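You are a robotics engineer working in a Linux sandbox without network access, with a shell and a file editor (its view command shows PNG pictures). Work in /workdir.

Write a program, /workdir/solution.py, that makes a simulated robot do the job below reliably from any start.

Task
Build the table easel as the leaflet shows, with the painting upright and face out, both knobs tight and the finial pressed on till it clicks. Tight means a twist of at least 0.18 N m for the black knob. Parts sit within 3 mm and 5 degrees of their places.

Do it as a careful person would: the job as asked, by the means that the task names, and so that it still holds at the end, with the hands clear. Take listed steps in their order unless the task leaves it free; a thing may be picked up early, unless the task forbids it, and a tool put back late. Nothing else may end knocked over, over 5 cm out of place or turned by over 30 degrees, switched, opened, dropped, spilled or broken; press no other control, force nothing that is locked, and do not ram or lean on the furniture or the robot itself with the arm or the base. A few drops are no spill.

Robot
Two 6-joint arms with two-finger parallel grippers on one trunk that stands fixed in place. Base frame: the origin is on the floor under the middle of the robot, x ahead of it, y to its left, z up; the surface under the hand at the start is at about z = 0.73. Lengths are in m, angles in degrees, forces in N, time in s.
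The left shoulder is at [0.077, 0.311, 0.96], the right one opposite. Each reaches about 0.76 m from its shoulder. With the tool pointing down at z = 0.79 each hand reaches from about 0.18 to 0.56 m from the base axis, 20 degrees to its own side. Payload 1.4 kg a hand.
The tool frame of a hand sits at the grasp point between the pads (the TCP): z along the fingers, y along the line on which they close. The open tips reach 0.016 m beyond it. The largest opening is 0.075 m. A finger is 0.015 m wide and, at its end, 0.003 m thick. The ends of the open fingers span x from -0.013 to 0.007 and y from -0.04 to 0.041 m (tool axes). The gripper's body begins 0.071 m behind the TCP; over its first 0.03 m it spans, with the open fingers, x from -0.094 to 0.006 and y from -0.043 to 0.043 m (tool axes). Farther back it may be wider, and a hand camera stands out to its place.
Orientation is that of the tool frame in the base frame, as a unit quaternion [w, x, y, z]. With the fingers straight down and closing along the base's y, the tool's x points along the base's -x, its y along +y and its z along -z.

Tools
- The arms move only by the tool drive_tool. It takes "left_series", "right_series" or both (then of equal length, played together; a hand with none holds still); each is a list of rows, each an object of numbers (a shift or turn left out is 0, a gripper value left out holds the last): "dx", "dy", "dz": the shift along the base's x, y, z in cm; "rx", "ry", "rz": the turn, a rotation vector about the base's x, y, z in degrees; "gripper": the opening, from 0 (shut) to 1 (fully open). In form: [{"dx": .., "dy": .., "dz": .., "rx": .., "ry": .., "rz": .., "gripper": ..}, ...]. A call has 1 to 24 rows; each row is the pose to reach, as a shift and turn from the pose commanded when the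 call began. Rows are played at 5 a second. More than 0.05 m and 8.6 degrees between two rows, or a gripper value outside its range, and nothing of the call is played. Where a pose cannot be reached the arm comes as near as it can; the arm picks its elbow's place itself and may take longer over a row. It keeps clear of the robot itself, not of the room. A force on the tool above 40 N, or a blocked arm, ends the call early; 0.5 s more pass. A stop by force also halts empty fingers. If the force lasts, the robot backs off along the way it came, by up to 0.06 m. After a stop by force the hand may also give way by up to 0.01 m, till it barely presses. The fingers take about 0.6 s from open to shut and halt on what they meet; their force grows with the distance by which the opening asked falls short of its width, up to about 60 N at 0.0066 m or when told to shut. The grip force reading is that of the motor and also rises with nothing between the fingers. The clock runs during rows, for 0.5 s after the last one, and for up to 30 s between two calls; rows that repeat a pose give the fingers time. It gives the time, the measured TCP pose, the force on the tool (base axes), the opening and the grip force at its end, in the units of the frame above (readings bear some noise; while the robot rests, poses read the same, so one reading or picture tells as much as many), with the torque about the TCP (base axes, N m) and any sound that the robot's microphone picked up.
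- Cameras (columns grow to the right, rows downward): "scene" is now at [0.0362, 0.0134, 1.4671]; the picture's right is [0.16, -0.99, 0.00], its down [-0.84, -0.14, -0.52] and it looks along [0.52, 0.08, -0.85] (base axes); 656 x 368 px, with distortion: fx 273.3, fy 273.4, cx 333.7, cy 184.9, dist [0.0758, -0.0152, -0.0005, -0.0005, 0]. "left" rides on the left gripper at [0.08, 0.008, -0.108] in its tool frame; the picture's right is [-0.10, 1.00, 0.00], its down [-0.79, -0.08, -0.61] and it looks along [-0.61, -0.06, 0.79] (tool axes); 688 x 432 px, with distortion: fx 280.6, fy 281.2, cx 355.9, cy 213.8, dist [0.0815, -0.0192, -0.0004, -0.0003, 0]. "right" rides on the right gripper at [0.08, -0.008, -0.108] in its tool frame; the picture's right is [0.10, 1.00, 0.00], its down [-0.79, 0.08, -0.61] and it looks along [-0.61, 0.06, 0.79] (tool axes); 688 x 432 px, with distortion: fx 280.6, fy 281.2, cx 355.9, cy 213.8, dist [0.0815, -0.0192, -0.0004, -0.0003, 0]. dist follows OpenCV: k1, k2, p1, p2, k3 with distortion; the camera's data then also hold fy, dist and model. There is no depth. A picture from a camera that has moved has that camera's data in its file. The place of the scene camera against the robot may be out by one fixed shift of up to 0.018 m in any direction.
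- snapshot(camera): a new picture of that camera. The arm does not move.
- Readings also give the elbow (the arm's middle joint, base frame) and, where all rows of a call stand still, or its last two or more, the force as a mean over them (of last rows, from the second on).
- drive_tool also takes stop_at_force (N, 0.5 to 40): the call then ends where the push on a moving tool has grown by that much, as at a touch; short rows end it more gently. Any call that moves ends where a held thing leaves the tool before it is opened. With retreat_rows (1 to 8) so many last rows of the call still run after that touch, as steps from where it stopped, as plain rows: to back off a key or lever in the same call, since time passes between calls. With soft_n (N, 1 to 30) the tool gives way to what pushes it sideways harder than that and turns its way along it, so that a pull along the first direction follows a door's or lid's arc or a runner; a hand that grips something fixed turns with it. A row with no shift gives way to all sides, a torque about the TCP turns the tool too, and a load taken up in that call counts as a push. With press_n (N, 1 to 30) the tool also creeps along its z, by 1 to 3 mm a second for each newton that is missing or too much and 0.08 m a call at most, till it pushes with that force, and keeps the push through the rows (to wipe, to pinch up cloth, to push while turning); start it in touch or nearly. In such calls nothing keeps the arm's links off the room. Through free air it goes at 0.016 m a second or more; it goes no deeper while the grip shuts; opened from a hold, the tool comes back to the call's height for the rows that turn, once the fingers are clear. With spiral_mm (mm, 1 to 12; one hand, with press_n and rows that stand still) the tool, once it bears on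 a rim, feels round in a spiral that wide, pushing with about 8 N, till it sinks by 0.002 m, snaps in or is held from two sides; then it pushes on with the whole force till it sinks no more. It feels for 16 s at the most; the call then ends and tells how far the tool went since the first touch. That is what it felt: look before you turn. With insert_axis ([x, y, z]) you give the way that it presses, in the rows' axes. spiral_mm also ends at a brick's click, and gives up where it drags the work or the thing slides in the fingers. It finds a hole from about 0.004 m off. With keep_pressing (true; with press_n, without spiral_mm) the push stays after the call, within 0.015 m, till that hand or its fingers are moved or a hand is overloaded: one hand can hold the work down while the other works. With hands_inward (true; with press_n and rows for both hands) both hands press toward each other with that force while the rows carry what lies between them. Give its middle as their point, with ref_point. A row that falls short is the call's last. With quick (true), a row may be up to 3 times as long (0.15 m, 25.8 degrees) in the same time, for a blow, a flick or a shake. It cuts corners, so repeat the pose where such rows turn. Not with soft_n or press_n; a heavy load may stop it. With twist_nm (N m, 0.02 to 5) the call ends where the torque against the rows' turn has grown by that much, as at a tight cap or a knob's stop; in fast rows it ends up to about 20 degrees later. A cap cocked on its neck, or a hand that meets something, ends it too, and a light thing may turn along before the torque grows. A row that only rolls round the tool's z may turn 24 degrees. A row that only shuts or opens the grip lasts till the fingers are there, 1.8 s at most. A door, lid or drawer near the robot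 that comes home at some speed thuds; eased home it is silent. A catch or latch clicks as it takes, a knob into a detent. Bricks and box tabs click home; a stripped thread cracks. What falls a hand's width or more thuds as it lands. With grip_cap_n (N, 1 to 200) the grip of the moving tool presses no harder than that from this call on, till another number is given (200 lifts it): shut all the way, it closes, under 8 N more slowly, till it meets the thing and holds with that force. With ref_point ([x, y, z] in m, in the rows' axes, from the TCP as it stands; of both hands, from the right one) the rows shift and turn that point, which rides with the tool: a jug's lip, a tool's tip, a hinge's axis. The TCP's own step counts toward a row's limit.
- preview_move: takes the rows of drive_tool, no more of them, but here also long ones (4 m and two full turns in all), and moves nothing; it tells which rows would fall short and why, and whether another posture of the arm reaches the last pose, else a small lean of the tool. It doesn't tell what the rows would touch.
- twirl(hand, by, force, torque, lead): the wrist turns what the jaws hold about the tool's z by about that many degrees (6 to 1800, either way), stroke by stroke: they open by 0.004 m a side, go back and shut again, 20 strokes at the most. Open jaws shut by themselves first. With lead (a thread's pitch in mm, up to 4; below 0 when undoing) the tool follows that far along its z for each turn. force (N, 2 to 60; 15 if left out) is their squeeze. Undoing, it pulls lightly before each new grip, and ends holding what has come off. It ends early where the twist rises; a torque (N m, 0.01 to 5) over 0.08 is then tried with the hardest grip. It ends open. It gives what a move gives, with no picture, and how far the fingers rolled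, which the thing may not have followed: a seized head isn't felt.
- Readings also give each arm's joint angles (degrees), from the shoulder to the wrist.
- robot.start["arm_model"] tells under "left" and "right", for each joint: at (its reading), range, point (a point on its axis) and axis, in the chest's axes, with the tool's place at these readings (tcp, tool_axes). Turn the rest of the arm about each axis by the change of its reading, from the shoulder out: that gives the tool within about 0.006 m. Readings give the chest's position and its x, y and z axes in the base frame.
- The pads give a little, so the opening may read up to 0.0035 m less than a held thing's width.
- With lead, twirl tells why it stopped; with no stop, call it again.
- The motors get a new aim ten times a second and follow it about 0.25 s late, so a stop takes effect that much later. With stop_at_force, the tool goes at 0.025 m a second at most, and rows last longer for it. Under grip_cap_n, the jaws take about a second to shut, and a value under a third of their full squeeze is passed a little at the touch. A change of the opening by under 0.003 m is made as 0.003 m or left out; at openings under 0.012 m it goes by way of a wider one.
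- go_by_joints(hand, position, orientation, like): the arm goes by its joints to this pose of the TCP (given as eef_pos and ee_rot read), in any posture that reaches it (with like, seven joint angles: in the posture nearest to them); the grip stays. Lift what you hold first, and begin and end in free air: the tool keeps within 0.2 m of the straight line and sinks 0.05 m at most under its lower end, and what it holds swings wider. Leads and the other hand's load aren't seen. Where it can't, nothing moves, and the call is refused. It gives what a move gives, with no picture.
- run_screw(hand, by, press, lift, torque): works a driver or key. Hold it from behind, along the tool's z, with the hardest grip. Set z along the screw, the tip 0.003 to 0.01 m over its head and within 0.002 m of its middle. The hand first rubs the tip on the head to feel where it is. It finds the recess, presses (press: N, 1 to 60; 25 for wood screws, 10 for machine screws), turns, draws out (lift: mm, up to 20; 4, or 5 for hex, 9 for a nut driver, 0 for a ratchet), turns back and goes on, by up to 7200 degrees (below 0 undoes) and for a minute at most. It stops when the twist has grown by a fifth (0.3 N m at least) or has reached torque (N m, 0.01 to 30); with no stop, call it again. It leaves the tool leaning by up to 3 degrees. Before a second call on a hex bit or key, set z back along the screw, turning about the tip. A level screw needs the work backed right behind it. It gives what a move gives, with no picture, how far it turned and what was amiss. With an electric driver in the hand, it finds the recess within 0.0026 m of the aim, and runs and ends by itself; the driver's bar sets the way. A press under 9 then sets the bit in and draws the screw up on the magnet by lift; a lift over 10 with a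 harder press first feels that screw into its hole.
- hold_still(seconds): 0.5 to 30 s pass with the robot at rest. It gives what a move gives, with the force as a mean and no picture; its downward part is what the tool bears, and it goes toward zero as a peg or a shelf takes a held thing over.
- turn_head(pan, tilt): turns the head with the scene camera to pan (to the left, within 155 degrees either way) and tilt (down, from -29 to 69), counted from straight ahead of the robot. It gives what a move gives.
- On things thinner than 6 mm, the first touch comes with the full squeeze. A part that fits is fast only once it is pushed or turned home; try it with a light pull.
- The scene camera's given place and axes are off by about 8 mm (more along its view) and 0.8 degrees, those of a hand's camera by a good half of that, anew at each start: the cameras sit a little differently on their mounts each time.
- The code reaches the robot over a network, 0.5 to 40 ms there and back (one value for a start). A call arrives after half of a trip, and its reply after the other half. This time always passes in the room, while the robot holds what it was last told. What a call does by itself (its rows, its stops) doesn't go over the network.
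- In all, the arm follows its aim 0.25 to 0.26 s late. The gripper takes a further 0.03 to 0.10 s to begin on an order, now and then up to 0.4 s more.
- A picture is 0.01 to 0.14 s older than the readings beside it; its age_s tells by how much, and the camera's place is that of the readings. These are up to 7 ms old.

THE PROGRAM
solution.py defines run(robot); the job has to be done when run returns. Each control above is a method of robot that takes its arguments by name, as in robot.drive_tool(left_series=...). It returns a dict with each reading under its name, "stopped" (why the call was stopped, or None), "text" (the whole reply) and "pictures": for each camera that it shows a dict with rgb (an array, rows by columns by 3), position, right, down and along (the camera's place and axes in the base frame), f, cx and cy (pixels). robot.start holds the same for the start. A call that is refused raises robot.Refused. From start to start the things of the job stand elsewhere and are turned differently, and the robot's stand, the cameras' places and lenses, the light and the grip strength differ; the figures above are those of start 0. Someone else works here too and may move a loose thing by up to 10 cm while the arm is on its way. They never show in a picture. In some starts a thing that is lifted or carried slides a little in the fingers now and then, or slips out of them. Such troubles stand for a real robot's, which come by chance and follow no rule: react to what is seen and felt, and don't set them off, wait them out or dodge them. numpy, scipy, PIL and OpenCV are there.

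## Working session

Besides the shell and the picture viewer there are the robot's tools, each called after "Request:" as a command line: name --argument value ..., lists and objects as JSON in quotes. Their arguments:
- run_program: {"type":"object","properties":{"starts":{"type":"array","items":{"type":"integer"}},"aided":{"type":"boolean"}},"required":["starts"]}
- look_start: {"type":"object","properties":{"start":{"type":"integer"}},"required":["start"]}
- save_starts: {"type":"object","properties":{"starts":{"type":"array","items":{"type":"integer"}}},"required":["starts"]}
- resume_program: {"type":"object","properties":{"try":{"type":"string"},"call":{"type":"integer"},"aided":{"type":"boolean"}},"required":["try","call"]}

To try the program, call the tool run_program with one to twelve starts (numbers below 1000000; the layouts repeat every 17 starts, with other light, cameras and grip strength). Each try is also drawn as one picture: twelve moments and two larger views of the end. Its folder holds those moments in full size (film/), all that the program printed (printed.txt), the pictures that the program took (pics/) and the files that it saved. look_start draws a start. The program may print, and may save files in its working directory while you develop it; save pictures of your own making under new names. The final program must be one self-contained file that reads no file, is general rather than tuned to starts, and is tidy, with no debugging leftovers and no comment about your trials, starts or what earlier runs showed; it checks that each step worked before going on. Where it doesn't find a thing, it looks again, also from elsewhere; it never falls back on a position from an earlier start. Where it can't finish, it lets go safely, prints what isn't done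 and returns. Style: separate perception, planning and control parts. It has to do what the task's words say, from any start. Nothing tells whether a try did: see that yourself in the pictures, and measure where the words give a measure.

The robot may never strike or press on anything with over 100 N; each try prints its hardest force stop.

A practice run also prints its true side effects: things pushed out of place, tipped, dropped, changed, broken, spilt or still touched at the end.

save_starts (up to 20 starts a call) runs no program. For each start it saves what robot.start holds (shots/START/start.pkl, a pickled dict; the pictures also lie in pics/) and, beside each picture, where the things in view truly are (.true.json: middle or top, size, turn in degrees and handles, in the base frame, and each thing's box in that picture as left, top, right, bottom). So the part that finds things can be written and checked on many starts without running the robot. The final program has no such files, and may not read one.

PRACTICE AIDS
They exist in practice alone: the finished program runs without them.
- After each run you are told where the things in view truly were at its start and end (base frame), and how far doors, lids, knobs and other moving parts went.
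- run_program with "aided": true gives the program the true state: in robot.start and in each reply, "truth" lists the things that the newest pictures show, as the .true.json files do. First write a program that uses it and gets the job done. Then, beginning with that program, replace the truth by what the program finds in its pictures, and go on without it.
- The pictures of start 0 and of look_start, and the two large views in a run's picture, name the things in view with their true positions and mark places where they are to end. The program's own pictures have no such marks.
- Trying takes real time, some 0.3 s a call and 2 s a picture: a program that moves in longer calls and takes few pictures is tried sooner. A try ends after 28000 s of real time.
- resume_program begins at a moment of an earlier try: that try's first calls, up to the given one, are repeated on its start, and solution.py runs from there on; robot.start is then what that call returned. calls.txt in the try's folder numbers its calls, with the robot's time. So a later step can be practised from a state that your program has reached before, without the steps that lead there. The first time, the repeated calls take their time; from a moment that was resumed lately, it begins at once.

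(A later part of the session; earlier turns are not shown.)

Request:
run_program --starts '[1,6,7]' --aided true

```text
start 1: the program ran to its end; ended at 443 s after 248 calls; force stops 0; side effects: te peg is still touched; picture: runs/019_start1/film.png
truly, at the start (base frame, m): easel base middle [0.52, 0.063, 0.756], turned 80.0 degrees; easel upright middle [0.549, 0.236, 0.752], turned -86.0 degrees; stop peg middle [0.433, -0.109, 0.749], turned -90.0 degrees; brass collar middle [0.517, -0.147, 0.74], turned 167.0 degrees; easel upright middle [0.545, 0.289, 0.752], turned -86.0 degrees; stop peg middle [0.433, -0.159, 0.749], turned -90.0 degrees; brass collar middle [0.394, -0.249, 0.74], turned -120.0 degrees; easel mast middle [0.542, 0.345, 0.752], turned -86.0 degrees; easel ledge middle [0.595, 0.516, 0.752], turned 34.0 degrees; top rail middle [0.531, 0.408, 0.751], turned 4.0 degrees; landscape painting middle [0.533, -0.309, 0.791], turned 180.0 degrees; canvas holder middle [0.63, -0.139, 0.746], turned 90.0 degrees; black knob middle [0.485, -0.225, 0.744], turned -34.0 degrees; walnut finial middle [0.365, -0.392, 0.741], turned 95.0 degrees; shipping label middle [0.383, 0.661, 0.805], turned -90.0 degrees; fittings board middle [0.533, -0.209, 0.745], turned -90.0 degrees
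truly, at the end (base frame, m): easel base middle [0.431, 0.043, 0.756], turned -178.0 degrees; easel upright middle [0.366, 0.016, 0.869], turned -178.0 degrees; stop peg middle [0.497, 0.049, 0.801], turned -178.0 degrees; brass collar middle [0.517, -0.147, 0.74], turned 167.0 degrees; easel upright middle [0.499, 0.021, 0.869], turned -178.0 degrees; stop peg middle [0.433, -0.16, 0.749], turned -90.0 degrees; brass collar middle [0.394, -0.249, 0.74], turned -120.0 degrees; easel mast middle [0.432, 0.018, 0.87], turned -178.0 degrees; easel ledge middle [0.595, 0.516, 0.752], turned 34.0 degrees; top rail middle [0.531, 0.408, 0.751], turned 4.0 degrees; landscape painting middle [0.533, -0.309, 0.791], turned -180.0 degrees; canvas holder middle [0.63, -0.139, 0.746], turned 90.0 degrees; black knob middle [0.485, -0.225, 0.744], turned -34.0 degrees; walnut finial middle [0.365, -0.392, 0.741], turned 95.0 degrees; fittings board middle [0.533, -0.21, 0.745], turned -90.0 degrees; ribbed parts board middle [0.535, 0.363, 0.737], turned -86.0 degrees
height 19.7 off [[-1.7, -0.0, -1.5]] rot [-0.3 -0.1  4.3] sd 1.17 F [-5.7, 5.8, 3.7]
 430.7   outlook 1.17 -> 0.81
 433.8   move to 0.0: height 14.8 off [[-1.8, -0.0, -1.6]] rot [-1.7 -1.5  1.8] sd 1.60 F [-9.7, 8.4, 5.9]
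 433.8   look left #240 7 bad: [] [('peg', None, '[-0.0 0.1 0.1|-0.0 -0.0 -0.0]'), ('upright', True, '[-0.4 1.2 0.1|0.0 0.1 -0.1]')]
 433.8   look right #241 5 bad: [] [('peg', None, '[-0.0 0.2 0.1|0.0 -0.0 -0.0]'), ('upright', True, '[-0.0 0.0 -0.2|0.0 -0.0 0.1]')]
 433.8   seen height 15.8 off [[-1.5, -0.0, -1.8]] rot [-1.7 -1.6  1.9] sd 1.45 F [-9.7, 8.4, 5.9]
 433.8   outlook 1.45 -> 0.83
 436.9   move to 0.0: height 15.5 off [[-1.2, -0.0, -2.1]] rot [-1.8 -1.5  1.8] sd 1.47 F [-8.5, 8.5, 6.9]
 436.9   look left #243 7 bad: [] [('peg', None, '[0.0 0.1 -0.0|-0.0 0.0 -0.0]'), ('upright', True, '[0.3 0.2 -0.2|-0.0 -0.0 -0.0]')]
 436.9   look right #244 5 bad: [] [('peg', None, '[-0.1 0.1 -0.1|0.0 0.0 0.0]'), ('upright', True, '[-0.1 -0.1 -0.1|0.0 -0.0 0.0]')]
 436.9   seen height 15.6 off [[-1.4, -0.0, -1.9]] rot [-1.7 -1.5  1.7] sd 1.68 F [-8.5, 8.5, 6.9]
 436.9   outlook 1.68 -> 0.88
 439.9   move to 0.0: height 15.5 off [[-1.8, -0.0, -1.9]] rot [-1.8 -1.4  1.6] sd 1.69 F [-8.2, 9.3, 6.8]
 439.9   look left #246 7 bad: [] [('peg', None, '[-0.0 0.0 -0.0|-0.0 -0.0 0.0]'), ('upright', True, '[-0.4 0.1 -0.0|-0.0 0.1 -0.1]')]
 439.9   look right #247 5 bad: [] [('peg', None, '[0.1 0.0 0.0|0.0 -0.0 -0.0]'), ('upright', True, '[0.1 -0.0 -0.0|0.0 -0.0 0.1]')]
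 439.9   seen height 15.6 off [[-1.6, -0.0, -1.9]] rot [-1.8 -1.4  1.7] sd 1.89 F [-8.2, 9.3, 6.8]
 439.9   outlook 1.89 -> 0.93
 442.9   move to 0.0: height 15.3 off [[-1.6, -0.0, -2.1]] rot [-1.8 -1.4  1.7] sd 1.89 F [-8.3, 8.2, 7.5]
Traceback (most recent call last):
  File "solution.py", line 2630, in run
    if not w.at(st): do_step(w,rig,P,H,st)
                     ~~~~~~~^^^^^^^^^^^^^^
  File "solution.py", line 2612, in do_step
    try: return try_step(w,rig,P,H,st)
                ~~~~~~~~^^^^^^^^^^^^^^
  File "solution.py", line 2592, in try_step
    checkpoint(rig,'holding '+st.name) ;FITTINGS.get(st.kind.name,Fitting)(H,st,t).run()
                                        ~~~~~~~~~~~~~~~~~~~~~~~~~~~~~~~~~~~~~~~~~~~~~~^^
  File "solution.py", line 2397, in run
    self.slide_home()
    ~~~~~~~~~~~~~~~^^
  File "solution.py", line 2413, in slide_home
    raise Setback(f"the {self.step.name} does not come to its depth")
<run_path>.Setback: the left peg does not come to its depth

start 6: the program ran to its end; ended at 1755 s after 944 calls; force stops 0; side effects: none; picture: runs/019_start6/film.png
truly, at the start (base frame, m): easel base middle [0.554, 0.102, 0.756], turned 2.0 degrees; easel upright middle [0.449, 0.248, 0.752], turned -91.0 degrees; stop peg middle [0.483, -0.109, 0.749], turned -90.0 degrees; brass collar middle [0.426, -0.156, 0.734], turned 117.0 degrees; easel upright middle [0.449, 0.302, 0.752], turned -91.0 degrees; stop peg middle [0.483, -0.159, 0.749], turned -90.0 degrees; brass collar middle [0.468, -0.269, 0.74], turned 82.0 degrees; easel mast middle [0.451, 0.358, 0.752], turned -91.0 degrees; easel ledge middle [0.447, 0.496, 0.754], turned -1.0 degrees; top rail middle [0.446, 0.421, 0.751], turned -1.0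 degrees; landscape painting middle [0.583, -0.309, 0.791], turned 180.0 degrees; canvas holder middle [0.68, -0.139, 0.746], turned 90.0 degrees; black knob middle [0.466, -0.34, 0.744], turned 161.0 degrees; black knob middle [0.629, -0.22, 0.744], turned 46.0 degrees; walnut finial middle [0.502, -0.207, 0.747], turned 116.0 degrees; ribbed parts board middle [0.445, 0.376, 0.737], turned -91.0 degrees
truly, at the end (base frame, m): easel base middle [0.493, -0.01, 0.756], turned 109.0 degrees; easel upright middle [0.449, 0.045, 0.869], turned 109.0 degrees; stop peg middle [0.5, -0.077, 0.798], turned 111.0 degrees; easel upright middle [0.491, -0.08, 0.869], turned 109.0 degrees; stop peg middle [0.459, 0.048, 0.798], turned 115.0 degrees; easel mast middle [0.47, -0.018, 0.87], turned 109.0 degrees; easel ledge middle [0.487, -0.012, 0.815], turned 109.0 degrees; top rail middle [0.452, -0.023, 0.968], turned -71.0 degrees; landscape painting middle [0.485, -0.014, 0.874], turned 109.0 degrees; canvas holder middle [0.466, -0.019, 0.931], turned 109.0 degrees; black knob middle [0.427, 0.037, 0.992], turned 106.0 degrees; black knob middle [0.469, -0.087, 0.995], turned 117.0 degrees; walnut finial middle [0.489, -0.261, 0.747], turned 60.0 degrees; ribbed parts board middle [0.445, 0.376, 0.737], turned -91.0 degrees; shipping label middle [0.433, 0.661, 0.805], turned -90.0 degrees; label feeder middle [0.459, 0.661, 0.767], turned -90.0 degrees
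 -0.2|0.0 -0.0 0.0]'), ('upright', False, '[-0.0 -0.2 -0.2|-0.0 -0.0 0.0]')]
1705.3   stroke 29 height -10.0 off [[-0.3, 0.4, 0.0]] rot [  -0.4   -0.  -113.9] sd 7.79 F [-4.3, -9.2, -5.0]
1705.3   truth black knob [ 65.9   1.8 218.3] 106.0 11
1705.3   truth black knob [-65.    1.9 221.4] 116.0 11
1713.3   stroke [-0.3 -1.1 0.9|-0.0 0.3 0.3] T -0.12022206484404374 F [-9.3, -2.6, -4.9] 0.04
1717.5   look right #924 2 bad: ['rail', 'mast', 'holder', 'knob', 'upright', 'upright', 'painting', 'ledge'] [('knob', True, '[-4.0 -21.8 8.1|-1.6 0.3 -5.6]')]
1717.5   look left #925 3 bad: ['rail', 'painting', 'upright', 'holder', 'collar', 'ledge', 'mast'] [('knob', True, '[0.7 10.3 4.3|0.8 -0.3 1.8]')]
1717.5   placed [-0.6 -2.2 5.1|0.2 0.1 -0.1]
1717.5   truth black knob [ 65.9   1.8 218.3] 106.0 11
1717.5   truth black knob [-65.    1.9 221.4] 116.0 11
1717.5 CHECKPOINT 925 right knob
1717.5 STEP finial
1717.5  route finial 1.7 right goal [-0. -4. 34.] [ 0.    0.5  -0.87] [1. 0. 0.] [0.4  0.01 0.98]
1729.5   look right #928 0 bad: ['board', 'base', 'upright', 'mast', 'upright', 'ledge', 'finial', 'holder', 'painting'] [('finial', False, '[0.0 -0.0 0.0|-0.0 0.0 0.0]')]
1729.5 MISSING the finial is not where it was
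1735.7 REFOUND {'name': 'walnut finial', 'centre': [0.489, -0.261, 0.747], 'size': [0.024, 0.024, 0.037], 'yaw': 60.0, 'tilt': 81, 'foot_top_z': [0.729, 0.765]}
1735.7 STEP finial
1735.7  route finial 1.8 right goal [-0. -4. 34.] [ 0.    0.5  -0.87] [1. 0. 0.] [0.4  0.01 0.98]
1740.1   look right #934 0 bad: ['board', 'finial'] [('finial', False, '[-0.0 0.0 0.0|0.0 0.0 0.0]')]
1740.1 MISSING the finial is not where it was
1745.0 REFOUND {'name': 'walnut finial', 'centre': [0.489, -0.261, 0.747], 'size': [0.024, 0.024, 0.037], 'yaw': 60.0, 'tilt': 81, 'foot_top_z': [0.729, 0.765]}
1745.0 STEP finial
1745.0  route finial 1.8 right goal [-0. -4. 34.] [ 0.    0.5  -0.87] [1. 0. 0.] [0.4  0.01 0.98]
1749.6   look right #940 0 bad: ['board', 'finial'] [('finial', False, '[0.0 0.0 -0.0|0.0 -0.0 0.0]')]
1749.6 MISSING the finial is not where it was
1754.5 REFOUND {'name': 'walnut finial', 'centre': [0.489, -0.261, 0.747], 'size': [0.024, 0.024, 0.037], 'yaw': 60.0, 'tilt': 81, 'foot_top_z': [0.729, 0.765]}
Traceback (most recent call last):
  File "solution.py", line 2630, in run
    if not w.at(st): do_step(w,rig,P,H,st)
                     ~~~~~~~^^^^^^^^^^^^^^
  File "solution.py", line 2614, in do_step
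    raise Setback('gave up')
<run_path>.Setback: gave up

start 7: the program ran to its end; ended at 391 s after 213 calls; force stops 0; side effects: te peg is still touched; picture: runs/019_start7/film.png
truly, at the start (base frame, m): easel base middle [0.513, 0.111, 0.756], turned 6.0 degrees; easel upright middle [0.53, 0.244, 0.752], turned -90.0 degrees; stop peg middle [0.433, -0.109, 0.749], turned -90.0 degrees; brass collar middle [0.374, -0.106, 0.734], turned 118.0 degrees; easel upright middle [0.53, 0.298, 0.752], turned -90.0 degrees; stop peg middle [0.433, -0.159, 0.749], turned -90.0 degrees; brass collar middle [0.466, -0.346, 0.74], turned 149.0 degrees; easel mast middle [0.531, 0.354, 0.752], turned -90.0 degrees; easel ledge middle [0.467, 0.509, 0.753], turned -166.0 degrees; top rail middle [0.525, 0.417, 0.751], turned 0.0 degrees; landscape painting middle [0.533, -0.309, 0.791], turned 180.0 degrees; canvas holder middle [0.63, -0.139, 0.746], turned 90.0 degrees; black knob middle [0.417, -0.199, 0.744], turned 11.0 degrees; black knob middle [0.6, -0.226, 0.744], turned -96.0 degrees; walnut finial middle [0.54, -0.274, 0.747], turned 177.0 degrees; shipping label middle [0.383, 0.661, 0.805], turned -90.0 degrees
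truly, at the end (base frame, m): easel base middle [0.46, 0.023, 0.756], turned 176.0 degrees; easel upright middle [0.393, 0.003, 0.869], turned 176.0 degrees; stop peg middle [0.528, 0.032, 0.801], turned 175.0 degrees; brass collar middle [0.374, -0.106, 0.734], turned 118.0 degrees; easel upright middle [0.526, -0.005, 0.869], turned 176.0 degrees; stop peg middle [0.433, -0.158, 0.749], turned -90.0 degrees; brass collar middle [0.466, -0.346, 0.74], turned 148.0 degrees; easel mast middle [0.458, -0.002, 0.87], turned 176.0 degrees; easel ledge middle [0.467, 0.509, 0.753], turned -166.0 degrees; top rail middle [0.525, 0.417, 0.751], turned 0.0 degrees; landscape painting middle [0.533, -0.309, 0.791], turned 180.0 degrees; canvas holder middle [0.63, -0.139, 0.746], turned 90.0 degrees; black knob middle [0.417, -0.199, 0.744], turned 11.0 degrees; black knob middle [0.6, -0.226, 0.744], turned -96.0 degrees; walnut finial middle [0.54, -0.278, 0.747], turned -116.0 degrees; fittings board middle [0.533, -0.209, 0.745], turned -90.0 degrees
', None, '[1.2 -0.4 1.6|0.0 0.3 0.0]'), ('upright', True, '[1.1 1.7 0.4|-0.0 0.0 -0.4]')]
 371.5   seen height 25.9 off [[-0.9, 0.0, -3.2]] rot [-1.9 -0.7  5. ] sd 1.88 F [-9.2, 6.6, 4.6]
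 371.5   outlook 1.88 -> 1.05
 376.2   look right #205 4 bad: [] [('peg', None, '[0.6 0.2 -1.1|-0.0 -0.0 -0.1]'), ('upright', True, '[0.7 -1.1 -0.2|-0.0 -0.0 -0.0]')]
 376.2   seen height 25.7 off [[-0.9, 0.0, -3.3]] rot [-1.9 -0.8  5. ] sd 1.89 F [-9.9, 6.5, 3.8]
 376.2   outlook 1.89 -> 0.99
 379.7   move to 0.0: height 24.0 off [[-1.0, 0.0, -3.6]] rot [-3.4 -2.   2.5] sd 2.25 F [-13.0, 10.3, 5.9]
 379.7   look left #207 7 bad: ['peg'] [('peg', False, '[-0.0 0.0 0.0|-0.0 -0.0 -0.0]'), ('upright', True, '[-0.1 1.3 0.2|-0.0 0.0 -0.1]')]
 379.7   look right #208 4 bad: [] [('peg', None, '[0.3 0.1 -0.1|0.0 -0.0 -0.1]'), ('upright', True, '[0.3 -0.1 -0.1|-0.0 -0.1 -0.0]')]
 379.7   seen height 25.2 off [[-0.9, 0.0, -3.8]] rot [-3.3 -2.   2.6] sd 2.06 F [-13.0, 10.3, 5.9]
 379.7   outlook 2.06 -> 1.00
 383.5   move to 0.0: height 24.6 off [[-0.8, 0.0, -3.6]] rot [-3.2 -2.   2.6] sd 2.07 F [-9.3, 8.7, 6.0]
 383.5   look left #210 8 bad: [] [('peg', True, '[-0.7 2.5 0.0|-2.7 -0.7 0.0]'), ('upright', True, '[-0.1 0.6 0.3|0.1 0.0 -0.0]')]
 383.5   seen height 25.4 off [[-1.6, 0.0, -7.6]] rot [-6.  -2.1  3.1] sd 0.88 F [-9.3, 8.7, 6.0]
 383.5   outlook 0.88 -> 0.81
 387.6   look right #212 5 bad: [] [('peg', None, '[0.1 -0.3 -0.7|-0.1 0.0 -0.0]'), ('upright', True, '[0.2 -0.6 0.3|-0.1 -0.0 -0.1]')]
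 387.6   seen height 25.5 off [[-1.6, 0.0, -7.5]] rot [-6.  -2.   3.2] sd 0.88 F [-9.4, 9.7, 7.0]
 387.6   outlook 0.88 -> 0.72
 391.1   move to 0.0: height 25.9 off [[-1.4, 0.0, -7.6]] rot [-4.9 -1.8  2.7] sd 1.04 F [-2.8, 7.5, 9.5]
Traceback (most recent call last):
  File "solution.py", line 2630, in run
    if not w.at(st): do_step(w,rig,P,H,st)
                     ~~~~~~~^^^^^^^^^^^^^^
  File "solution.py", line 2612, in do_step
    try: return try_step(w,rig,P,H,st)
                ~~~~~~~~^^^^^^^^^^^^^^
  File "solution.py", line 2592, in try_step
    checkpoint(rig,'holding '+st.name) ;FITTINGS.get(st.kind.name,Fitting)(H,st,t).run()
                                        ~~~~~~~~~~~~~~~~~~~~~~~~~~~~~~~~~~~~~~~~~~~~~~^^
  File "solution.py", line 2397, in run
    self.slide_home()
    ~~~~~~~~~~~~~~~^^
  File "solution.py", line 2413, in slide_home
    raise Setback(f"the {self.step.name} does not come to its depth")
<run_path>.Setback: the left peg does not come to its depth
```

```bash
cd /workdir; ls -la --time-style=full-iso runs/019_start6/*.pkl | cut -c43-; grep "STEP\|route\|MISSING\|placed\|truth\|SOUND\|worked\|spins\|CHECK" runs/019_start6/printed.txt | cut -c1-170 | awk 'NR<=110'
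```

```text
03 12:28:22.806428766 +0000 runs/019_start6/cp0018.pkl
03 12:30:01.957316587 +0000 runs/019_start6/cp0061.pkl
03 12:30:16.228164376 +0000 runs/019_start6/cp0072.pkl
03 12:30:35.607937371 +0000 runs/019_start6/cp0090.pkl
03 12:31:13.627517095 +0000 runs/019_start6/cp0107.pkl
03 12:31:30.502050059 +0000 runs/019_start6/cp0118.pkl
03 12:32:24.782315654 +0000 runs/019_start6/cp0145.pkl
03 12:32:41.062859663 +0000 runs/019_start6/cp0157.pkl
03 12:33:23.486529904 +0000 runs/019_start6/cp0177.pkl
03 12:33:45.098115656 +0000 runs/019_start6/cp0190.pkl
03 12:35:03.075053809 +0000 runs/019_start6/cp0225.pkl
03 12:35:24.350792770 +0000 runs/019_start6/cp0238.pkl
03 12:36:39.365917179 +0000 runs/019_start6/cp0277.pkl
03 12:37:56.485322469 +0000 runs/019_start6/cp0317.pkl
03 12:38:37.845122957 +0000 runs/019_start6/cp0335.pkl
03 12:38:52.352732283 +0000 runs/019_start6/cp0345.pkl
03 12:40:45.820124649 +0000 runs/019_start6/cp0385.pkl
03 12:41:20.837637432 +0000 runs/019_start6/cp0409.pkl
03 12:41:48.367911251 +0000 runs/019_start6/cp0423.pkl
03 12:41:59.902196544 +0000 runs/019_start6/cp0433.pkl
03 12:43:18.857988808 +0000 runs/019_start6/cp0462.pkl
03 12:43:34.390958052 +0000 runs/019_start6/cp0473.pkl
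03 12:44:05.890892074 +0000 runs/019_start6/cp0489.pkl
03 12:44:20.062342609 +0000 runs/019_start6/cp0501.pkl
03 12:44:53.452115939 +0000 runs/019_start6/cp0517.pkl
03 12:45:06.703431359 +0000 runs/019_start6/cp0527.pkl
03 12:45:26.640845591 +0000 runs/019_start6/cp0536.pkl
03 12:55:41.592575697 +0000 runs/019_start6/cp0690.pkl
03 12:55:55.465766420 +0000 runs/019_start6/cp0701.pkl
03 12:56:18.540675925 +0000 runs/019_start6/cp0711.pkl
03 13:08:54.421390375 +0000 runs/019_start6/cp0925.pkl
03 13:09:23.733391446 +0000 runs/019_start6/trace.pkl
  38.4 CHECKPOINT 18 surveyed
  38.4 STEP base
  38.4  route base 2.1 left table [-6.  6. 39.] [ 0.5  -0.15 -0.85] [-0.    0.98 -0.17] [0.29 0.04 0.73]
  70.4 MISSING the base is not where it was
  74.7 STEP base
  74.7  route base 1.9 left table [-5.  5. 36.] [ 0.   -0.17 -0.98] [-0.    0.98 -0.17] [0.35 0.03 0.73]
  90.1  route base 1.8 left table [-3.  6. 37.] [ 0.   -0.17 -0.99] [ 0.    0.99 -0.17] [0.34 0.05 0.73]
 101.1  route base 0.2 left goal [ 5.  5. 36.] [ 0.   -0.17 -0.98] [-0.   -0.98  0.17] [0.4  0.06 0.73]
 119.6  route base 0.2 left goal [ 5.  5. 36.] [-0.   -0.17 -0.99] [-0.   -0.99  0.17] [0.4  0.06 0.73]
 135.0 CHECKPOINT 61 base
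 135.0 STEP mast
 135.0  route mast 0.6 left goal [ -0.  -7. 102.] [ 0.  1. -0.] [-1.  0.  0.] [0.4  0.06 0.75]
 150.8  route mast 0.2 left goal [  0.  -5. 103.] [0. 1. 0.] [-1.  0.  0.] [0.4  0.06 0.75]
 150.8 CHECKPOINT 72 holding mast
 153.6 MISSING the mast slipped out of the fingers
 157.9 STEP mast
 159.4  route mast 0.7 left goal [ -0.  -7. 103.] [ 0.    0.99 -0.13] [-1.  0.  0.] [0.4  0.06 0.75]
 172.6  route mast 0.2 left goal [  0.  -7. 102.] [ 0.    0.99 -0.13] [-1. -0. -0.] [0.4  0.06 0.75]
 172.6 CHECKPOINT 90 holding mast
 201.7   placed [-0.0 -0.1 0.0|-0.4 0.1 -0.1]
 201.7   truth easel mast [-0.9  1.  94.3] -168.0 11
 201.7 CHECKPOINT 107 mast
 201.7 STEP left upright
 201.7  route upright 0.7 left goal [ -0.  -7. 103.] [ 0.    0.99 -0.13] [-1.  0.  0.] [0.47 0.07 0.75]
 222.0  route upright 0.2 left goal [  0.  -7. 103.] [-0.    0.99 -0.13] [-1. -0. -0.] [0.47 0.07 0.75]
 222.0 CHECKPOINT 118 holding left upright
 256.2   placed [-0.0 0.0 0.2|-0.3 0.0 -0.2]
 256.2   truth easel upright [-66.4   0.8  93.2] -168.0 11
 256.2 CHECKPOINT 145 left upright
 256.2 STEP right upright
 256.2  route upright 1.0 left goal [ -0.  -7. 103.] [ 0.    0.99 -0.13] [-1.  0. -0.] [0.34 0.04 0.75]
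 277.9  route upright 0.5 left goal [  0.  -6. 102.] [-0.    0.99 -0.13] [-1. -0. -0.] [0.34 0.04 0.75]
 277.9 CHECKPOINT 157 holding right upright
 308.0   placed [0.0 -0.1 0.1|-0.5 0.0 0.0]
 308.0   truth easel upright [65.6  1.3 93.3] -168.0 11
 308.0   truth easel upright [-66.4   0.8  93.2] -168.0 11
 308.0 CHECKPOINT 177 right upright
 308.0 STEP left peg
 308.0  route peg 1.6 left goal [ -0.  -6. -30.] [0.   0.61 0.79] [-1.  0. -0.] [0.47 0.06 0.8 ]
 333.3  route peg 0.1 left goal [  0.  -5. -30.] [0.   0.61 0.79] [-1.  0. -0.] [0.47 0.06 0.8 ]
 333.3 CHECKPOINT 190 holding left peg
 394.1   placed [-0.6 0.0 -0.1|-0.5 -0.3 0.0]
 394.1   truth stop peg [-67.1  -0.   22. ] -165.0 79
 394.1 CHECKPOINT 225 left peg
 394.1 STEP right peg
 394.1  route peg 1.7 left goal [ -0.  -6. -30.] [0.   0.61 0.79] [-1.  0. -0.] [0.34 0.03 0.8 ]
 420.1  route peg 0.2 left goal [  0.  -6. -29.] [0.   0.61 0.79] [-1.  0. -0.] [0.34 0.03 0.8 ]
 420.1 CHECKPOINT 238 holding right peg
 478.9   placed [0.1 -0.1 0.3|-0.5 0.0 0.0]
 478.9   truth stop peg [-66.2  -0.2  22. ] -165.0 79
 478.9   truth stop peg [65.8  0.3 22.1] -158.0 79
 478.9 CHECKPOINT 277 right peg
 478.9 STEP ledge
 478.9  route ledge 9.1 left other hand [-65.  -8.  13.] [ 0.38  0.   -0.92] [-0.  1. -0.] [ 0.28 -0.03  1.14]
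 502.9  route ledge 7.0 left other hand [-67.  -8.  12.] [ 0.38  0.   -0.92] [-0.01  1.    0.  ] [ 0.27 -0.03  1.14]
 527.9  route ledge 4.2 right other hand [-4. -9.  3.] [-0.5   0.01  0.86] [-0.01 -1.    0.  ] [0.52 0.14 1.03]
 554.7  route ledge 0.3 left goal [-27. -29.  11.] [-0.12  0.99  0.  ] [ 0.  0. -1.] [0.4  0.04 0.8 ]
 554.7 CHECKPOINT 317 holding ledge
 585.5   placed [0.5 0.5 -0.2|0.2 0.1 -0.2]
 585.5   truth easel ledge [-0.7 -7.6 36.9] -168.0 10
 585.5 CHECKPOINT 335 ledge
 585.5 STEP painting
 585.5  route painting 0.5 right goal [ 5. -0. 98.] [-0.61  0.   -0.79] [-0. -1.  0.] [0.4  0.06 0.82]
 604.9  route painting 0.4 right goal [ 4. -0. 98.] [-0.61  0.   -0.79] [ 0. -1. -0.] [0.4  0.06 0.82]
 604.9 CHECKPOINT 345 holding painting
 636.7   worked 3 height 3.0 off [[-2.5, -3.5, -0.0], [-2.5, -3.0, -0.0]] rot [-0.6  0.9  0.2] sd 0.71 F [-5.6, -7.4, 0.3]
 643.5   worked 5 height 3.3 off [[-1.8, -2.3, -0.0], [-1.8, -2.1, -0.0]] rot [-0.2  0.3  0.1] sd 0.80 F [-3.7, -4.1, 4.1]
 662.5   worked 5 height -3.1 off [[-0.1, -1.8, -0.1], [-0.1, -1.7, -0.0]] rot [-0.6 -0.   0. ] sd 0.87 F [-4.0, -6.3, 2.4]
 667.7   placed [-1.5 1.6 -0.7|0.7 0.2 -0.2]
 667.7   truth landscape painting [ -2.2 -15.6  95.4] -168.0 11
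 667.7 CHECKPOINT 385 painting
 667.7 STEP holder
 667.7  route holder 6.1 right other hand [  0. -15.  -4.] [0.   0.71 0.71] [ 1. -0.  0.] [0.37 0.02 1.16]
 687.0  route holder 4.3 right other hand [  0. -16.  -4.] [0.   0.7  0.71] [ 1. -0. -0.] [0.37 0.02 1.16]
 708.0  route holder 0.8 left goal [-8. -8.  6.] [-0.61  0.   -0.79] [ 0. -1. -0.] [0.41 0.02 0.93]
 708.0 CHECKPOINT 409 holding holder
 732.5   placed [0.5 1.5 -0.5|-0.5 0.1 0.2]
 732.5   truth canvas holder [ -0.3  -6.7 154.9] -167.0 11
 732.5 CHECKPOINT 423 holder
 732.5 STEP rail
 732.5  route rail 1.1 left goal [-7.  0.  3.] [ 0.71 -0.   -0.71] [ 0.  1. -0.] [0.41 0.02 0.97]
 749.2  route rail 0.3 left goal [-7.  0.  2.] [ 0.71 -0.   -0.71] [0. 1. 0.] [0.41 0.02 0.97]
 749.2 CHECKPOINT 433 holding rail
 773.0   worked 3 height 1.9 off [[-1.4, -1.5, 0.0], [-1.5, -1.0, 0.0]] rot [0.1 0.8 0.2] sd 0.48 F [4.1, -10.8, 5.0]
 779.7   worked 5 height 0.3 off [[-0.0, -0.7, 0.0], [-0.0, -0.3, 0.0]] rot [0.1 0.4 0.1] sd 0.56 F [3.4, -9.8, 5.7]
 786.4   worked 5 height -0.4 off [[-0.6, -1.9, 0.0], [-0.6, -1.4, 0.0]] rot [0.1 0.4 0.2] sd 0.56 F [3.5, -9.1, 5.7]
 791.9   placed [-0.1 1.1 0.5|-0.2 0.1 0.2]
 791.9   truth top rail [ -1.3   1.1 193.8] 13.0 10
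 791.9 CHECKPOINT 462 rail
 791.9 STEP left collar
 791.9  route collar 2.6 right goal [-7.  4. 13.] [ 0.69 -0.4  -0.61] [ 0.5   0.87 -0.  ] [0.48 0.03 0.98]
 811.9  route collar 0.5 right goal [-7.  4. 12.] [ 0.68 -0.4  -0.61] [ 0.5   0.87 -0.  ] [0.48 0.03 0.98]
 811.9 CHECKPOINT 473 holding left collar
 831.5   placed [-0.9 0.6 0.6|-0.1 0.2 0.2]
 831.5   truth brass collar [-67.5  -0.2 205.8] 67.0 10
 831.5 CHECKPOINT 489 left collar
 831.5 STEP right collar
 831.5  route collar 2.6 left goal [ 3.  6. 14.] [-0.35 -0.61 -0.71] [ 0.87 -0.5  -0.  ] [0.35 0.   0.98]
 853.1  route collar 0.4 left goal [ 4.  7. 14.] [-0.35 -0.6  -0.72] [ 0.87 -0.5   0.  ] [0.35 0.   0.98]
 853.1 CHECKPOINT 501 holding right collar
 874.1   placed [0.8 1.1 0.4|-0.3 -0.0 -0.1]
 874.1   truth brass collar [ 65.9   2.1 206.2] 67.0 11
 874.1   truth brass collar [-67.3   0.8 206. ] 67.0 11
 874.1 CHECKPOINT 517 right collar
 874.1 STEP left knob
 874.1  route knob 3.8 right goal [-6.  3. 19.] [ 0.61 -0.35 -0.71] [ 0.5   0.87 -0.  ] [0.48 0.03 0.98]
 892.1  route knob 2.3 right goal [-6.  3. 20.] [ 0.61 -0.36 -0.71] [ 0.5   0.87 -0.  ] [0.48 0.03 0.98]
 892.1 CHECKPOINT 527 holding left knob
 906.4 CHECKPOINT 536 knob on stud
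 906.4 spins [  0. -84.] tilt 45.16511205933907
```

View /workdir/runs/019_start6/film.png

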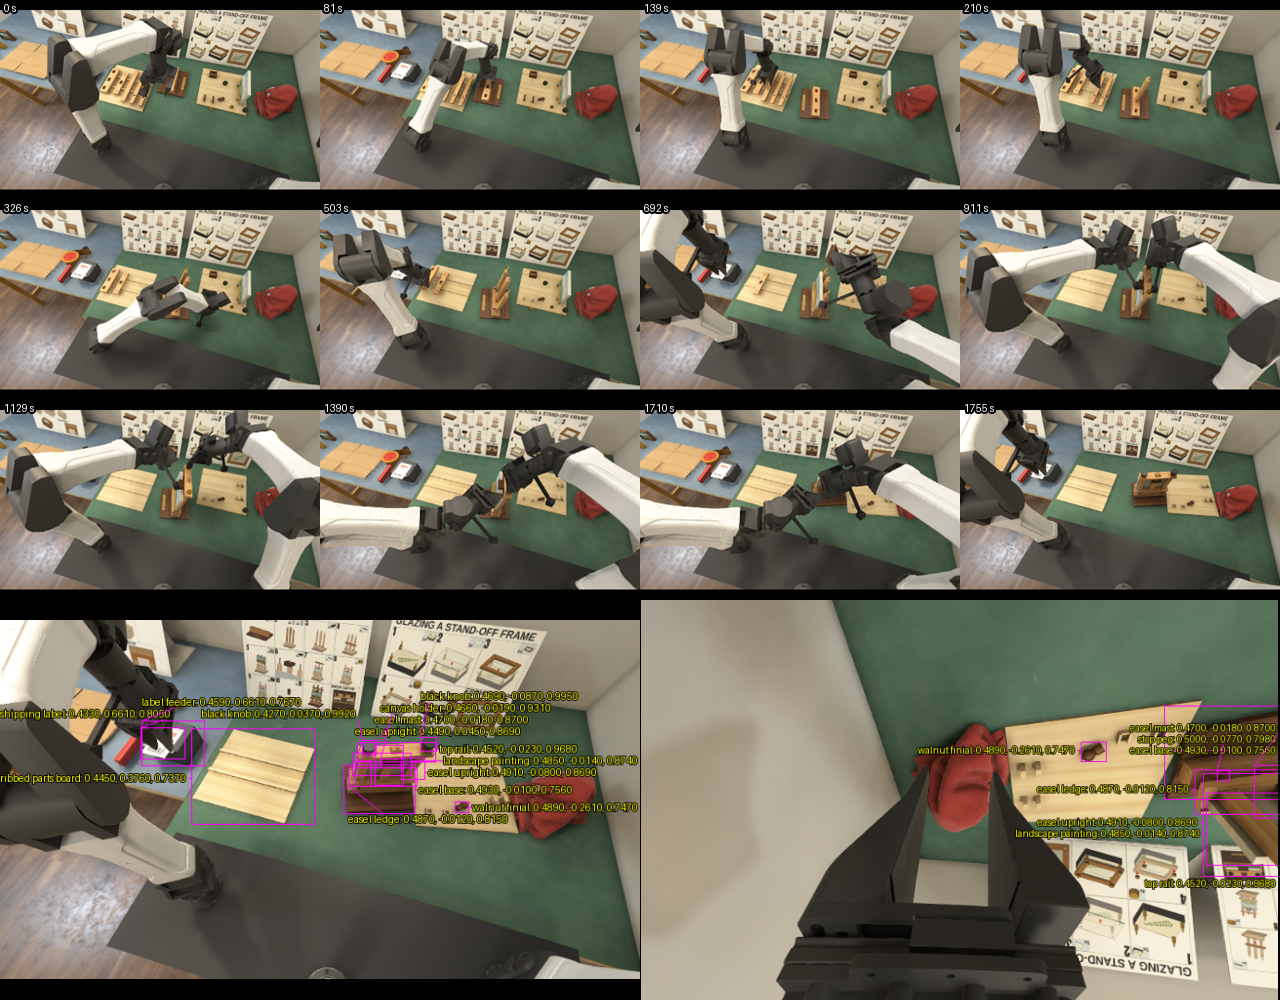

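```bash
cd /workdir && awk '/holding left knob/{f=1} f' runs/019_start6/printed.txt | grep -v "look" | cut -c1-150 | awk 'NR<=112'
```

```text
 892.1 CHECKPOINT 527 holding left knob
 898.7   move to 20.0: height 20.4 off [[-0.3, -0.4, 0.0]] rot [-0.2  0.3  0.1] sd 1.29 F [15.4, 4.4, 5.3]
 898.7   seen height 20.3 off [[-0.1, -1.6, 0.0]] rot [-0.4  0.4  0.2] sd 0.87 F [15.4, 4.4, 5.3]
 902.6   seen height 20.1 off [[-0.7, -2.4, 0.0]] rot [-0.6  0.5  0.3] sd 0.29 F [15.9, 4.4, 6.0]
 904.4   move to 14.0: height 17.8 off [[-0.0, -1.7, 0.0]] rot [-0.4  0.2  0.2] sd 0.36 F [11.0, 2.4, 4.4]
 906.4   move to 4.0: height 6.3 off [[1.7, -0.7, 0.0]] rot [-0.5 -0.2 -0.2] sd 0.61 F [15.8, 3.4, 6.0]
 906.4   seen height 6.7 off [[0.8, -0.0, -0.0]] rot [-0.4 -0.1 -0.1] sd 0.30 F [15.8, 3.4, 6.0]
 906.4 CHECKPOINT 536 knob on stud
 906.4 spins [  0. -84.] tilt 45.16511205933907
 911.3   stroke [1.0 -0.7 1.4|-0.6 -0.1 0.4] T 0.18808703196229073 F [-8.1, -9.9, -5.9] 0.0265
 911.3   stroke 0 height 6.2 off [[0.1, -0.3, 0.0]] rot [ -0.5  -0.3 -83.8] sd 0.75 F [-8.1, -9.9, -5.9]
 911.3   truth black knob [-66.7   0.6 224.2] 38.0 10
 916.9   stroke [-1.1 -1.0 1.6|0.1 0.3 0.2] T -0.10897681264564844 F [-16.9, -3.0, -6.0] 0.0406
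 922.3   stroke [-0.4 -0.8 3.1|-0.7 0.4 0.5] T 0.20070316608825758 F [-8.5, -9.7, -0.4] 0.0267
 922.3   stroke 1 height 6.1 off [[0.0, -0.0, 0.0]] rot [  0.1  -0.2 -83.4] sd 0.83 F [-8.5, -9.7, -0.4]
 922.3   truth black knob [-66.5   1.7 223.4] -44.0 11
 928.0   stroke [-0.7 -0.9 0.9|-0.1 0.4 0.0] T -0.10818070292720905 F [-16.9, -4.0, -6.4] 0.0396
 933.6   stroke [-0.6 -0.6 2.4|-0.5 0.3 0.1] T 0.16484907433463125 F [-8.8, -9.6, -0.3] 0.0267
 933.6   stroke 2 height 5.8 off [[-0.1, 0.2, -0.0]] rot [  0.1  -0.4 -83.8] sd 0.88 F [-8.8, -9.6, -0.3]
 933.6   truth black knob [-66.5   1.7 223.4] -129.0 11
 939.0   stroke [-1.6 -0.2 0.9|0.1 0.4 0.0] T -0.11363093283716219 F [-16.7, -3.2, -5.1] 0.0396
 944.5   stroke [-0.3 -0.4 2.0|-0.1 0.5 0.6] T 0.17339926279683004 F [-8.5, -8.1, 0.2] 0.0267
 944.5   stroke 3 height 5.6 off [[-0.0, 0.1, -0.0]] rot [  0.3  -0.3 -83.4] sd 0.90 F [-8.5, -8.1, 0.2]
 944.5   truth black knob [-67.5   1.9 223.4] 148.0 11
 950.1   stroke [-0.7 0.3 0.2|0.0 0.3 0.1] T -0.06423673961279777 F [-16.5, -2.3, -6.0] 0.0396
 955.5   stroke [-0.1 -0.2 1.6|-0.1 0.5 0.5] T 0.1609204620767394 F [-8.9, -9.6, -0.1] 0.0267
 955.5   stroke 4 height 5.4 off [[-0.1, -0.1, 0.0]] rot [  0.1  -0.2 -83.6] sd 0.90 F [-8.9, -9.6, -0.1]
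 955.5   truth black knob [-67.5   1.9 223.4] 63.0 11
 961.1   stroke [-0.9 0.5 1.2|0.1 0.4 -0.1] T -0.1053899781567546 F [-15.9, -3.6, -5.7] 0.0396
 966.6   stroke [-0.8 0.2 2.7|-0.5 0.4 0.3] T 0.16876210357162807 F [-8.4, -7.8, 0.4] 0.0265
 966.6   stroke 5 height 5.2 off [[0.2, 0.3, -0.0]] rot [  0.1  -0.2 -83.5] sd 0.92 F [-8.4, -7.8, 0.4]
 966.6   truth black knob [-67.5   2.1 222.4] -19.0 11
 972.2   stroke [-1.1 0.8 1.0|0.0 0.4 -0.2] T -0.11148208945824437 F [-15.6, -3.3, -5.6] 0.0395
 977.6   stroke [-0.6 -0.8 2.5|-0.2 0.5 0.5] T 0.16968120632570413 F [-8.1, -9.4, -0.7] 0.0263
 977.6   stroke 6 height 5.1 off [[-0.5, 0.2, -0.0]] rot [  0.3  -0.3 -83.5] sd 0.92 F [-8.1, -9.4, -0.7]
 977.6   truth black knob [-69.4   2.5 222.5] -103.0 11
 983.2   stroke [-2.1 1.0 1.7|0.1 0.3 -0.0] T -0.11202058422703177 F [-15.7, -3.1, -5.9] 0.0402
 988.7   stroke [-0.0 0.0 2.9|-0.4 0.4 0.6] T 0.15217539998189109 F [-9.3, -9.8, -0.1] 0.0257
 988.7   stroke 7 height 5.1 off [[0.3, -0.3, 0.0]] rot [  0.1  -0.3 -83.4] sd 0.95 F [-9.3, -9.8, -0.1]
 988.7   truth black knob [-69.4   2.5 222.5] 174.0 11
 994.3   stroke [-1.5 0.1 1.5|-0.2 0.5 -0.2] T -0.13529767253048758 F [-14.8, -2.9, -5.5] 0.0398
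 999.7   stroke [-0.3 -0.9 2.6|-0.3 0.7 0.3] T 0.1676793725101183 F [-7.3, -7.7, 0.1] 0.0263
 999.7   stroke 8 height 4.6 off [[-0.4, 0.1, -0.0]] rot [  0.5  -0.2 -83.7] sd 0.93 F [-7.3, -7.7, 0.1]
 999.7   truth black knob [-69.4   2.7 221.5] 89.0 11
1005.1   stroke [-1.7 0.9 1.7|0.0 0.5 -0.1] T -0.07810191449462302 F [-16.1, -3.2, -5.7] 0.0402
1010.6   stroke [-0.5 0.6 3.0|-0.4 0.7 0.6] T 0.17883813550200608 F [-7.3, -8.0, -0.3] 0.0265
1010.6   stroke 9 height 5.0 off [[0.1, 0.0, -0.0]] rot [  0.2   0.2 -83.3] sd 0.96 F [-7.3, -8.0, -0.3]
1010.6   truth black knob [-69.4   2.7 221.5] 6.0 11
1016.2   stroke [-0.5 0.0 1.4|-0.0 0.3 -0.2] T -0.1341175925430292 F [-16.5, -2.9, -6.2] 0.0395
1021.6   stroke [0.4 -0.1 2.8|-0.4 0.2 0.5] T 0.20567303181156787 F [-8.8, -9.6, 0.0] 0.0264
1021.6   stroke 10 height 4.3 off [[0.4, -0.4, 0.0]] rot [  0.3  -0.8 -83.6] sd 0.92 F [-8.8, -9.6, 0.0]
1021.6   truth black knob [-68.7   1.5 221.3] -78.0 11
1027.3   stroke [-1.9 0.9 2.9|-0.0 0.4 -0.1] T -0.10465011002287664 F [-15.4, -2.0, -4.9] 0.0404
1032.7   stroke [-0.5 0.3 4.4|-0.7 0.7 0.6] T 0.1618961168245457 F [-7.9, -9.7, -0.9] 0.0257
1032.7   stroke 11 height 4.5 off [[1.1, -0.2, 0.0]] rot [  0.4  -0.3 -83.2] sd 1.01 F [-7.9, -9.7, -0.9]
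1032.7   truth black knob [-69.4   2.7 221.5] -157.0 11
1038.3   stroke [-1.0 0.6 1.8|-0.2 0.5 -0.1] T -0.1112948064022507 F [-17.0, -1.9, -6.4] 0.0398
1043.9   stroke [0.5 -1.6 5.3|-1.1 -0.5 -0.0] T 0.1336323645807174 F [-7.8, -10.0, -3.8] 0.0
1043.9   stroke 12 height 4.1 off [[0.3, 0.1, -0.0]] rot [ -0.1  -1.2 -84.1] sd 0.93 F [-7.8, -10.0, -3.8]
1043.9   truth black knob [-66.5   2.1 221.4] -160.0 11
1049.5   stroke [-1.9 -0.5 3.5|-0.1 0.5 -0.0] T -0.12805566547533778 F [-16.6, -2.0, -4.9] 0.04
1054.9   stroke [0.5 -1.1 4.1|-0.9 -0.1 0.2] T 0.16333734227231245 F [-6.9, -8.9, -5.6] 0.0
1054.9   stroke 13 height 4.0 off [[0.4, 0.1, -0.0]] rot [ -0.1  -0.7 -83.9] sd 0.92 F [-6.9, -8.9, -5.6]
1054.9   truth black knob [-66.5   2.1 221.4] -160.0 11
1060.9   stroke [-0.5 -0.7 1.5|-0.2 0.5 0.2] T -0.10582344036411717 F [-14.4, -1.4, -6.1] 0.04
1066.3   stroke [1.8 -1.1 3.2|-0.5 -0.3 0.2] T 0.1274827275142686 F [-6.5, -7.0, -3.5] 0.0
1066.3   stroke 14 height 4.1 off [[0.6, -0.2, 0.0]] rot [  0.2  -0.9 -84.1] sd 0.94 F [-6.5, -7.0, -3.5]
1066.3   truth black knob [-66.5   2.1 221.4] -160.0 11
1071.9   stroke [-0.7 -0.9 1.9|-0.3 0.5 0.1] T -0.08855364812112501 F [-15.0, -2.2, -5.3] 0.04
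1077.5   stroke [0.1 -1.2 2.6|-0.5 -0.3 0.0] T 0.1391000160144314 F [-7.6, -8.5, -5.4] 0.0
1077.5   stroke 15 height 3.9 off [[-0.2, 0.2, -0.0]] rot [ -0.2  -0.8 -84. ] sd 0.93 F [-7.6, -8.5, -5.4]
1077.5   truth black knob [-66.5   2.1 221.4] -160.0 11
1083.2   stroke [-0.5 -0.5 1.1|-0.0 0.2 0.0] T -0.11396752352907596 F [-16.1, -1.8, -5.2] 0.04
1088.6   stroke [1.2 -0.5 2.4|-0.4 -0.2 0.3] T 0.1605477888558243 F [-7.5, -9.6, -4.7] 0.0
1088.6   stroke 16 height 4.0 off [[0.5, -0.2, 0.0]] rot [ -0.1  -0.7 -83.9] sd 0.92 F [-7.5, -9.6, -4.7]
1088.6   truth black knob [-66.5   2.1 221.4] -160.0 11
1094.3   stroke [-0.6 -1.3 1.0|-0.1 0.1 0.1] T -0.10720957623922998 F [-15.4, -2.3, -4.6] 0.04
1099.7   stroke [0.7 -0.8 2.0|-0.5 -0.3 -0.1] T 0.1765253221960893 F [-6.9, -8.1, -4.7] 0.0
1099.7   stroke 17 height 3.9 off [[0.2, -0.0, 0.0]] rot [ -0.3  -0.7 -84.2] sd 0.92 F [-6.9, -8.1, -4.7]
1099.7   truth black knob [-66.5   2.1 221.4] -160.0 11
1105.3   stroke [-0.9 -0.9 0.9|-0.2 0.3 -0.2] T -0.13630998967146957 F [-14.7, -2.9, -5.4] 0.04
1110.8   stroke [0.3 0.0 1.9|-0.5 -0.3 0.2] T 0.18596355484306354 F [-7.2, -9.2, -4.6] 0.0
1110.8   stroke 18 height 3.9 off [[0.4, -0.1, 0.0]] rot [ -0.5  -0.5 -83.8] sd 0.91 F [-7.2, -9.2, -4.6]
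1110.8   truth black knob [-66.5   2.1 221.4] -160.0 11
1116.4   stroke [-0.2 -0.9 0.8|-0.3 0.2 -0.0] T -0.11603558077937311 F [-15.2, -1.9, -5.0] 0.04
1121.9   stroke [0.8 -1.2 1.6|-0.5 -0.4 -0.1] T 0.10323817690356679 F [-7.0, -9.4, -4.5] 0.0
1121.9   stroke 19 height 3.8 off [[-0.3, 0.1, -0.0]] rot [ -0.2  -0.7 -84.3] sd 0.94 F [-7.0, -9.4, -4.5]
1121.9   truth black knob [-66.5   2.1 221.4] -160.0 11
1127.6   stroke [-0.7 -0.7 1.2|-0.3 0.5 0.2] T -0.08854740921776096 F [-15.0, -1.6, -5.2] 0.04
1133.0   stroke [0.5 0.1 2.3|-0.5 -0.3 0.3] T 0.1402735702142807 F [-6.9, -8.2, -4.0] 0.0
1133.0   stroke 20 height 4.0 off [[0.6, -0.2, 0.0]] rot [ -0.5  -0.6 -83.7] sd 0.92 F [-6.9, -8.2, -4.0]
1133.0   truth black knob [-66.5   2.1 221.4] -160.0 11
1138.8   stroke [-1.1 -0.3 2.4|-0.1 0.5 -0.0] T -0.0917265762123637 F [-15.7, -2.7, -3.9] 0.04
1144.2   stroke [-0.6 -0.9 1.5|-0.3 -0.2 0.1] T 0.138199986016985 F [-6.8, -9.2, -4.1] 0.0
1144.2   stroke 21 height 3.8 off [[-0.5, 0.4, -0.0]] rot [ -0.4  -0.6 -83.9] sd 0.94 F [-6.8, -9.2, -4.1]
1144.2   truth black knob [-66.5   2.1 221.4] -160.0 11
1150.1   stroke [-0.5 -0.6 1.3|-0.2 0.2 0.2] T -0.10742004872711602 F [-14.6, -1.6, -4.0] 0.04
1155.5   stroke [1.3 -0.4 2.4|-0.3 -0.3 0.3] T 0.17266291452071056 F [-7.3, -9.0, -4.9] 0.0
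1155.5   stroke 22 height 4.1 off [[0.6, -0.2, 0.0]] rot [ -0.   -0.8 -83.9] sd 0.92 F [-7.3, -9.0, -4.9]
1155.5   truth black knob [-66.5   2.1 221.4] -160.0 11
1161.3   stroke [-0.1 -0.5 1.5|-0.3 0.3 0.4] T -0.09798401919431592 F [-13.8, -1.3, -4.5] 0.04
1166.8   stroke [-0.8 -0.5 2.1|-0.4 -0.3 0.2] T 0.14753066355263045 F [-7.5, -8.4, -5.2] 0.0
1166.8   stroke 23 height 3.9 off [[-0.2, 0.3, -0.0]] rot [ -0.6  -0.6 -83.7] sd 0.93 F [-7.5, -8.4, -5.2]
1166.8   truth black knob [-66.5   2.1 221.4] -160.0 11
1172.4   stroke [-1.6 0.7 1.3|0.2 0.4 0.2] T -0.11256091534831478 F [-13.3, -2.0, -3.7] 0.04
1178.0   stroke [0.7 -0.6 2.1|-0.3 -0.1 0.2] T 0.1685855261466237 F [-7.2, -8.2, -4.7] 0.0
1178.0   stroke 24 height 4.0 off [[0.3, -0.1, 0.0]] rot [ -0.   -0.5 -83.9] sd 0.92 F [-7.2, -8.2, -4.7]
1178.0   truth black knob [-66.5   2.1 221.4] -160.0 11
1183.9   stroke [-0.2 -0.6 0.9|-0.2 0.3 -0.0] T -0.12021298376832451 F [-14.3, -1.7, -4.4] 0.04
1189.3   stroke [0.8 -1.8 2.6|-0.8 -0.4 0.2] T 0.152498165449416 F [-7.0, -8.2, -4.1] 0.0
1189.3   stroke 25 height 3.9 off [[-0.4, 0.1, -0.0]] rot [ -0.3  -0.7 -83.9] sd 0.95 F [-7.0, -8.2, -4.1]
1189.3   truth black knob [-66.5   2.1 221.4] -160.0 11
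```

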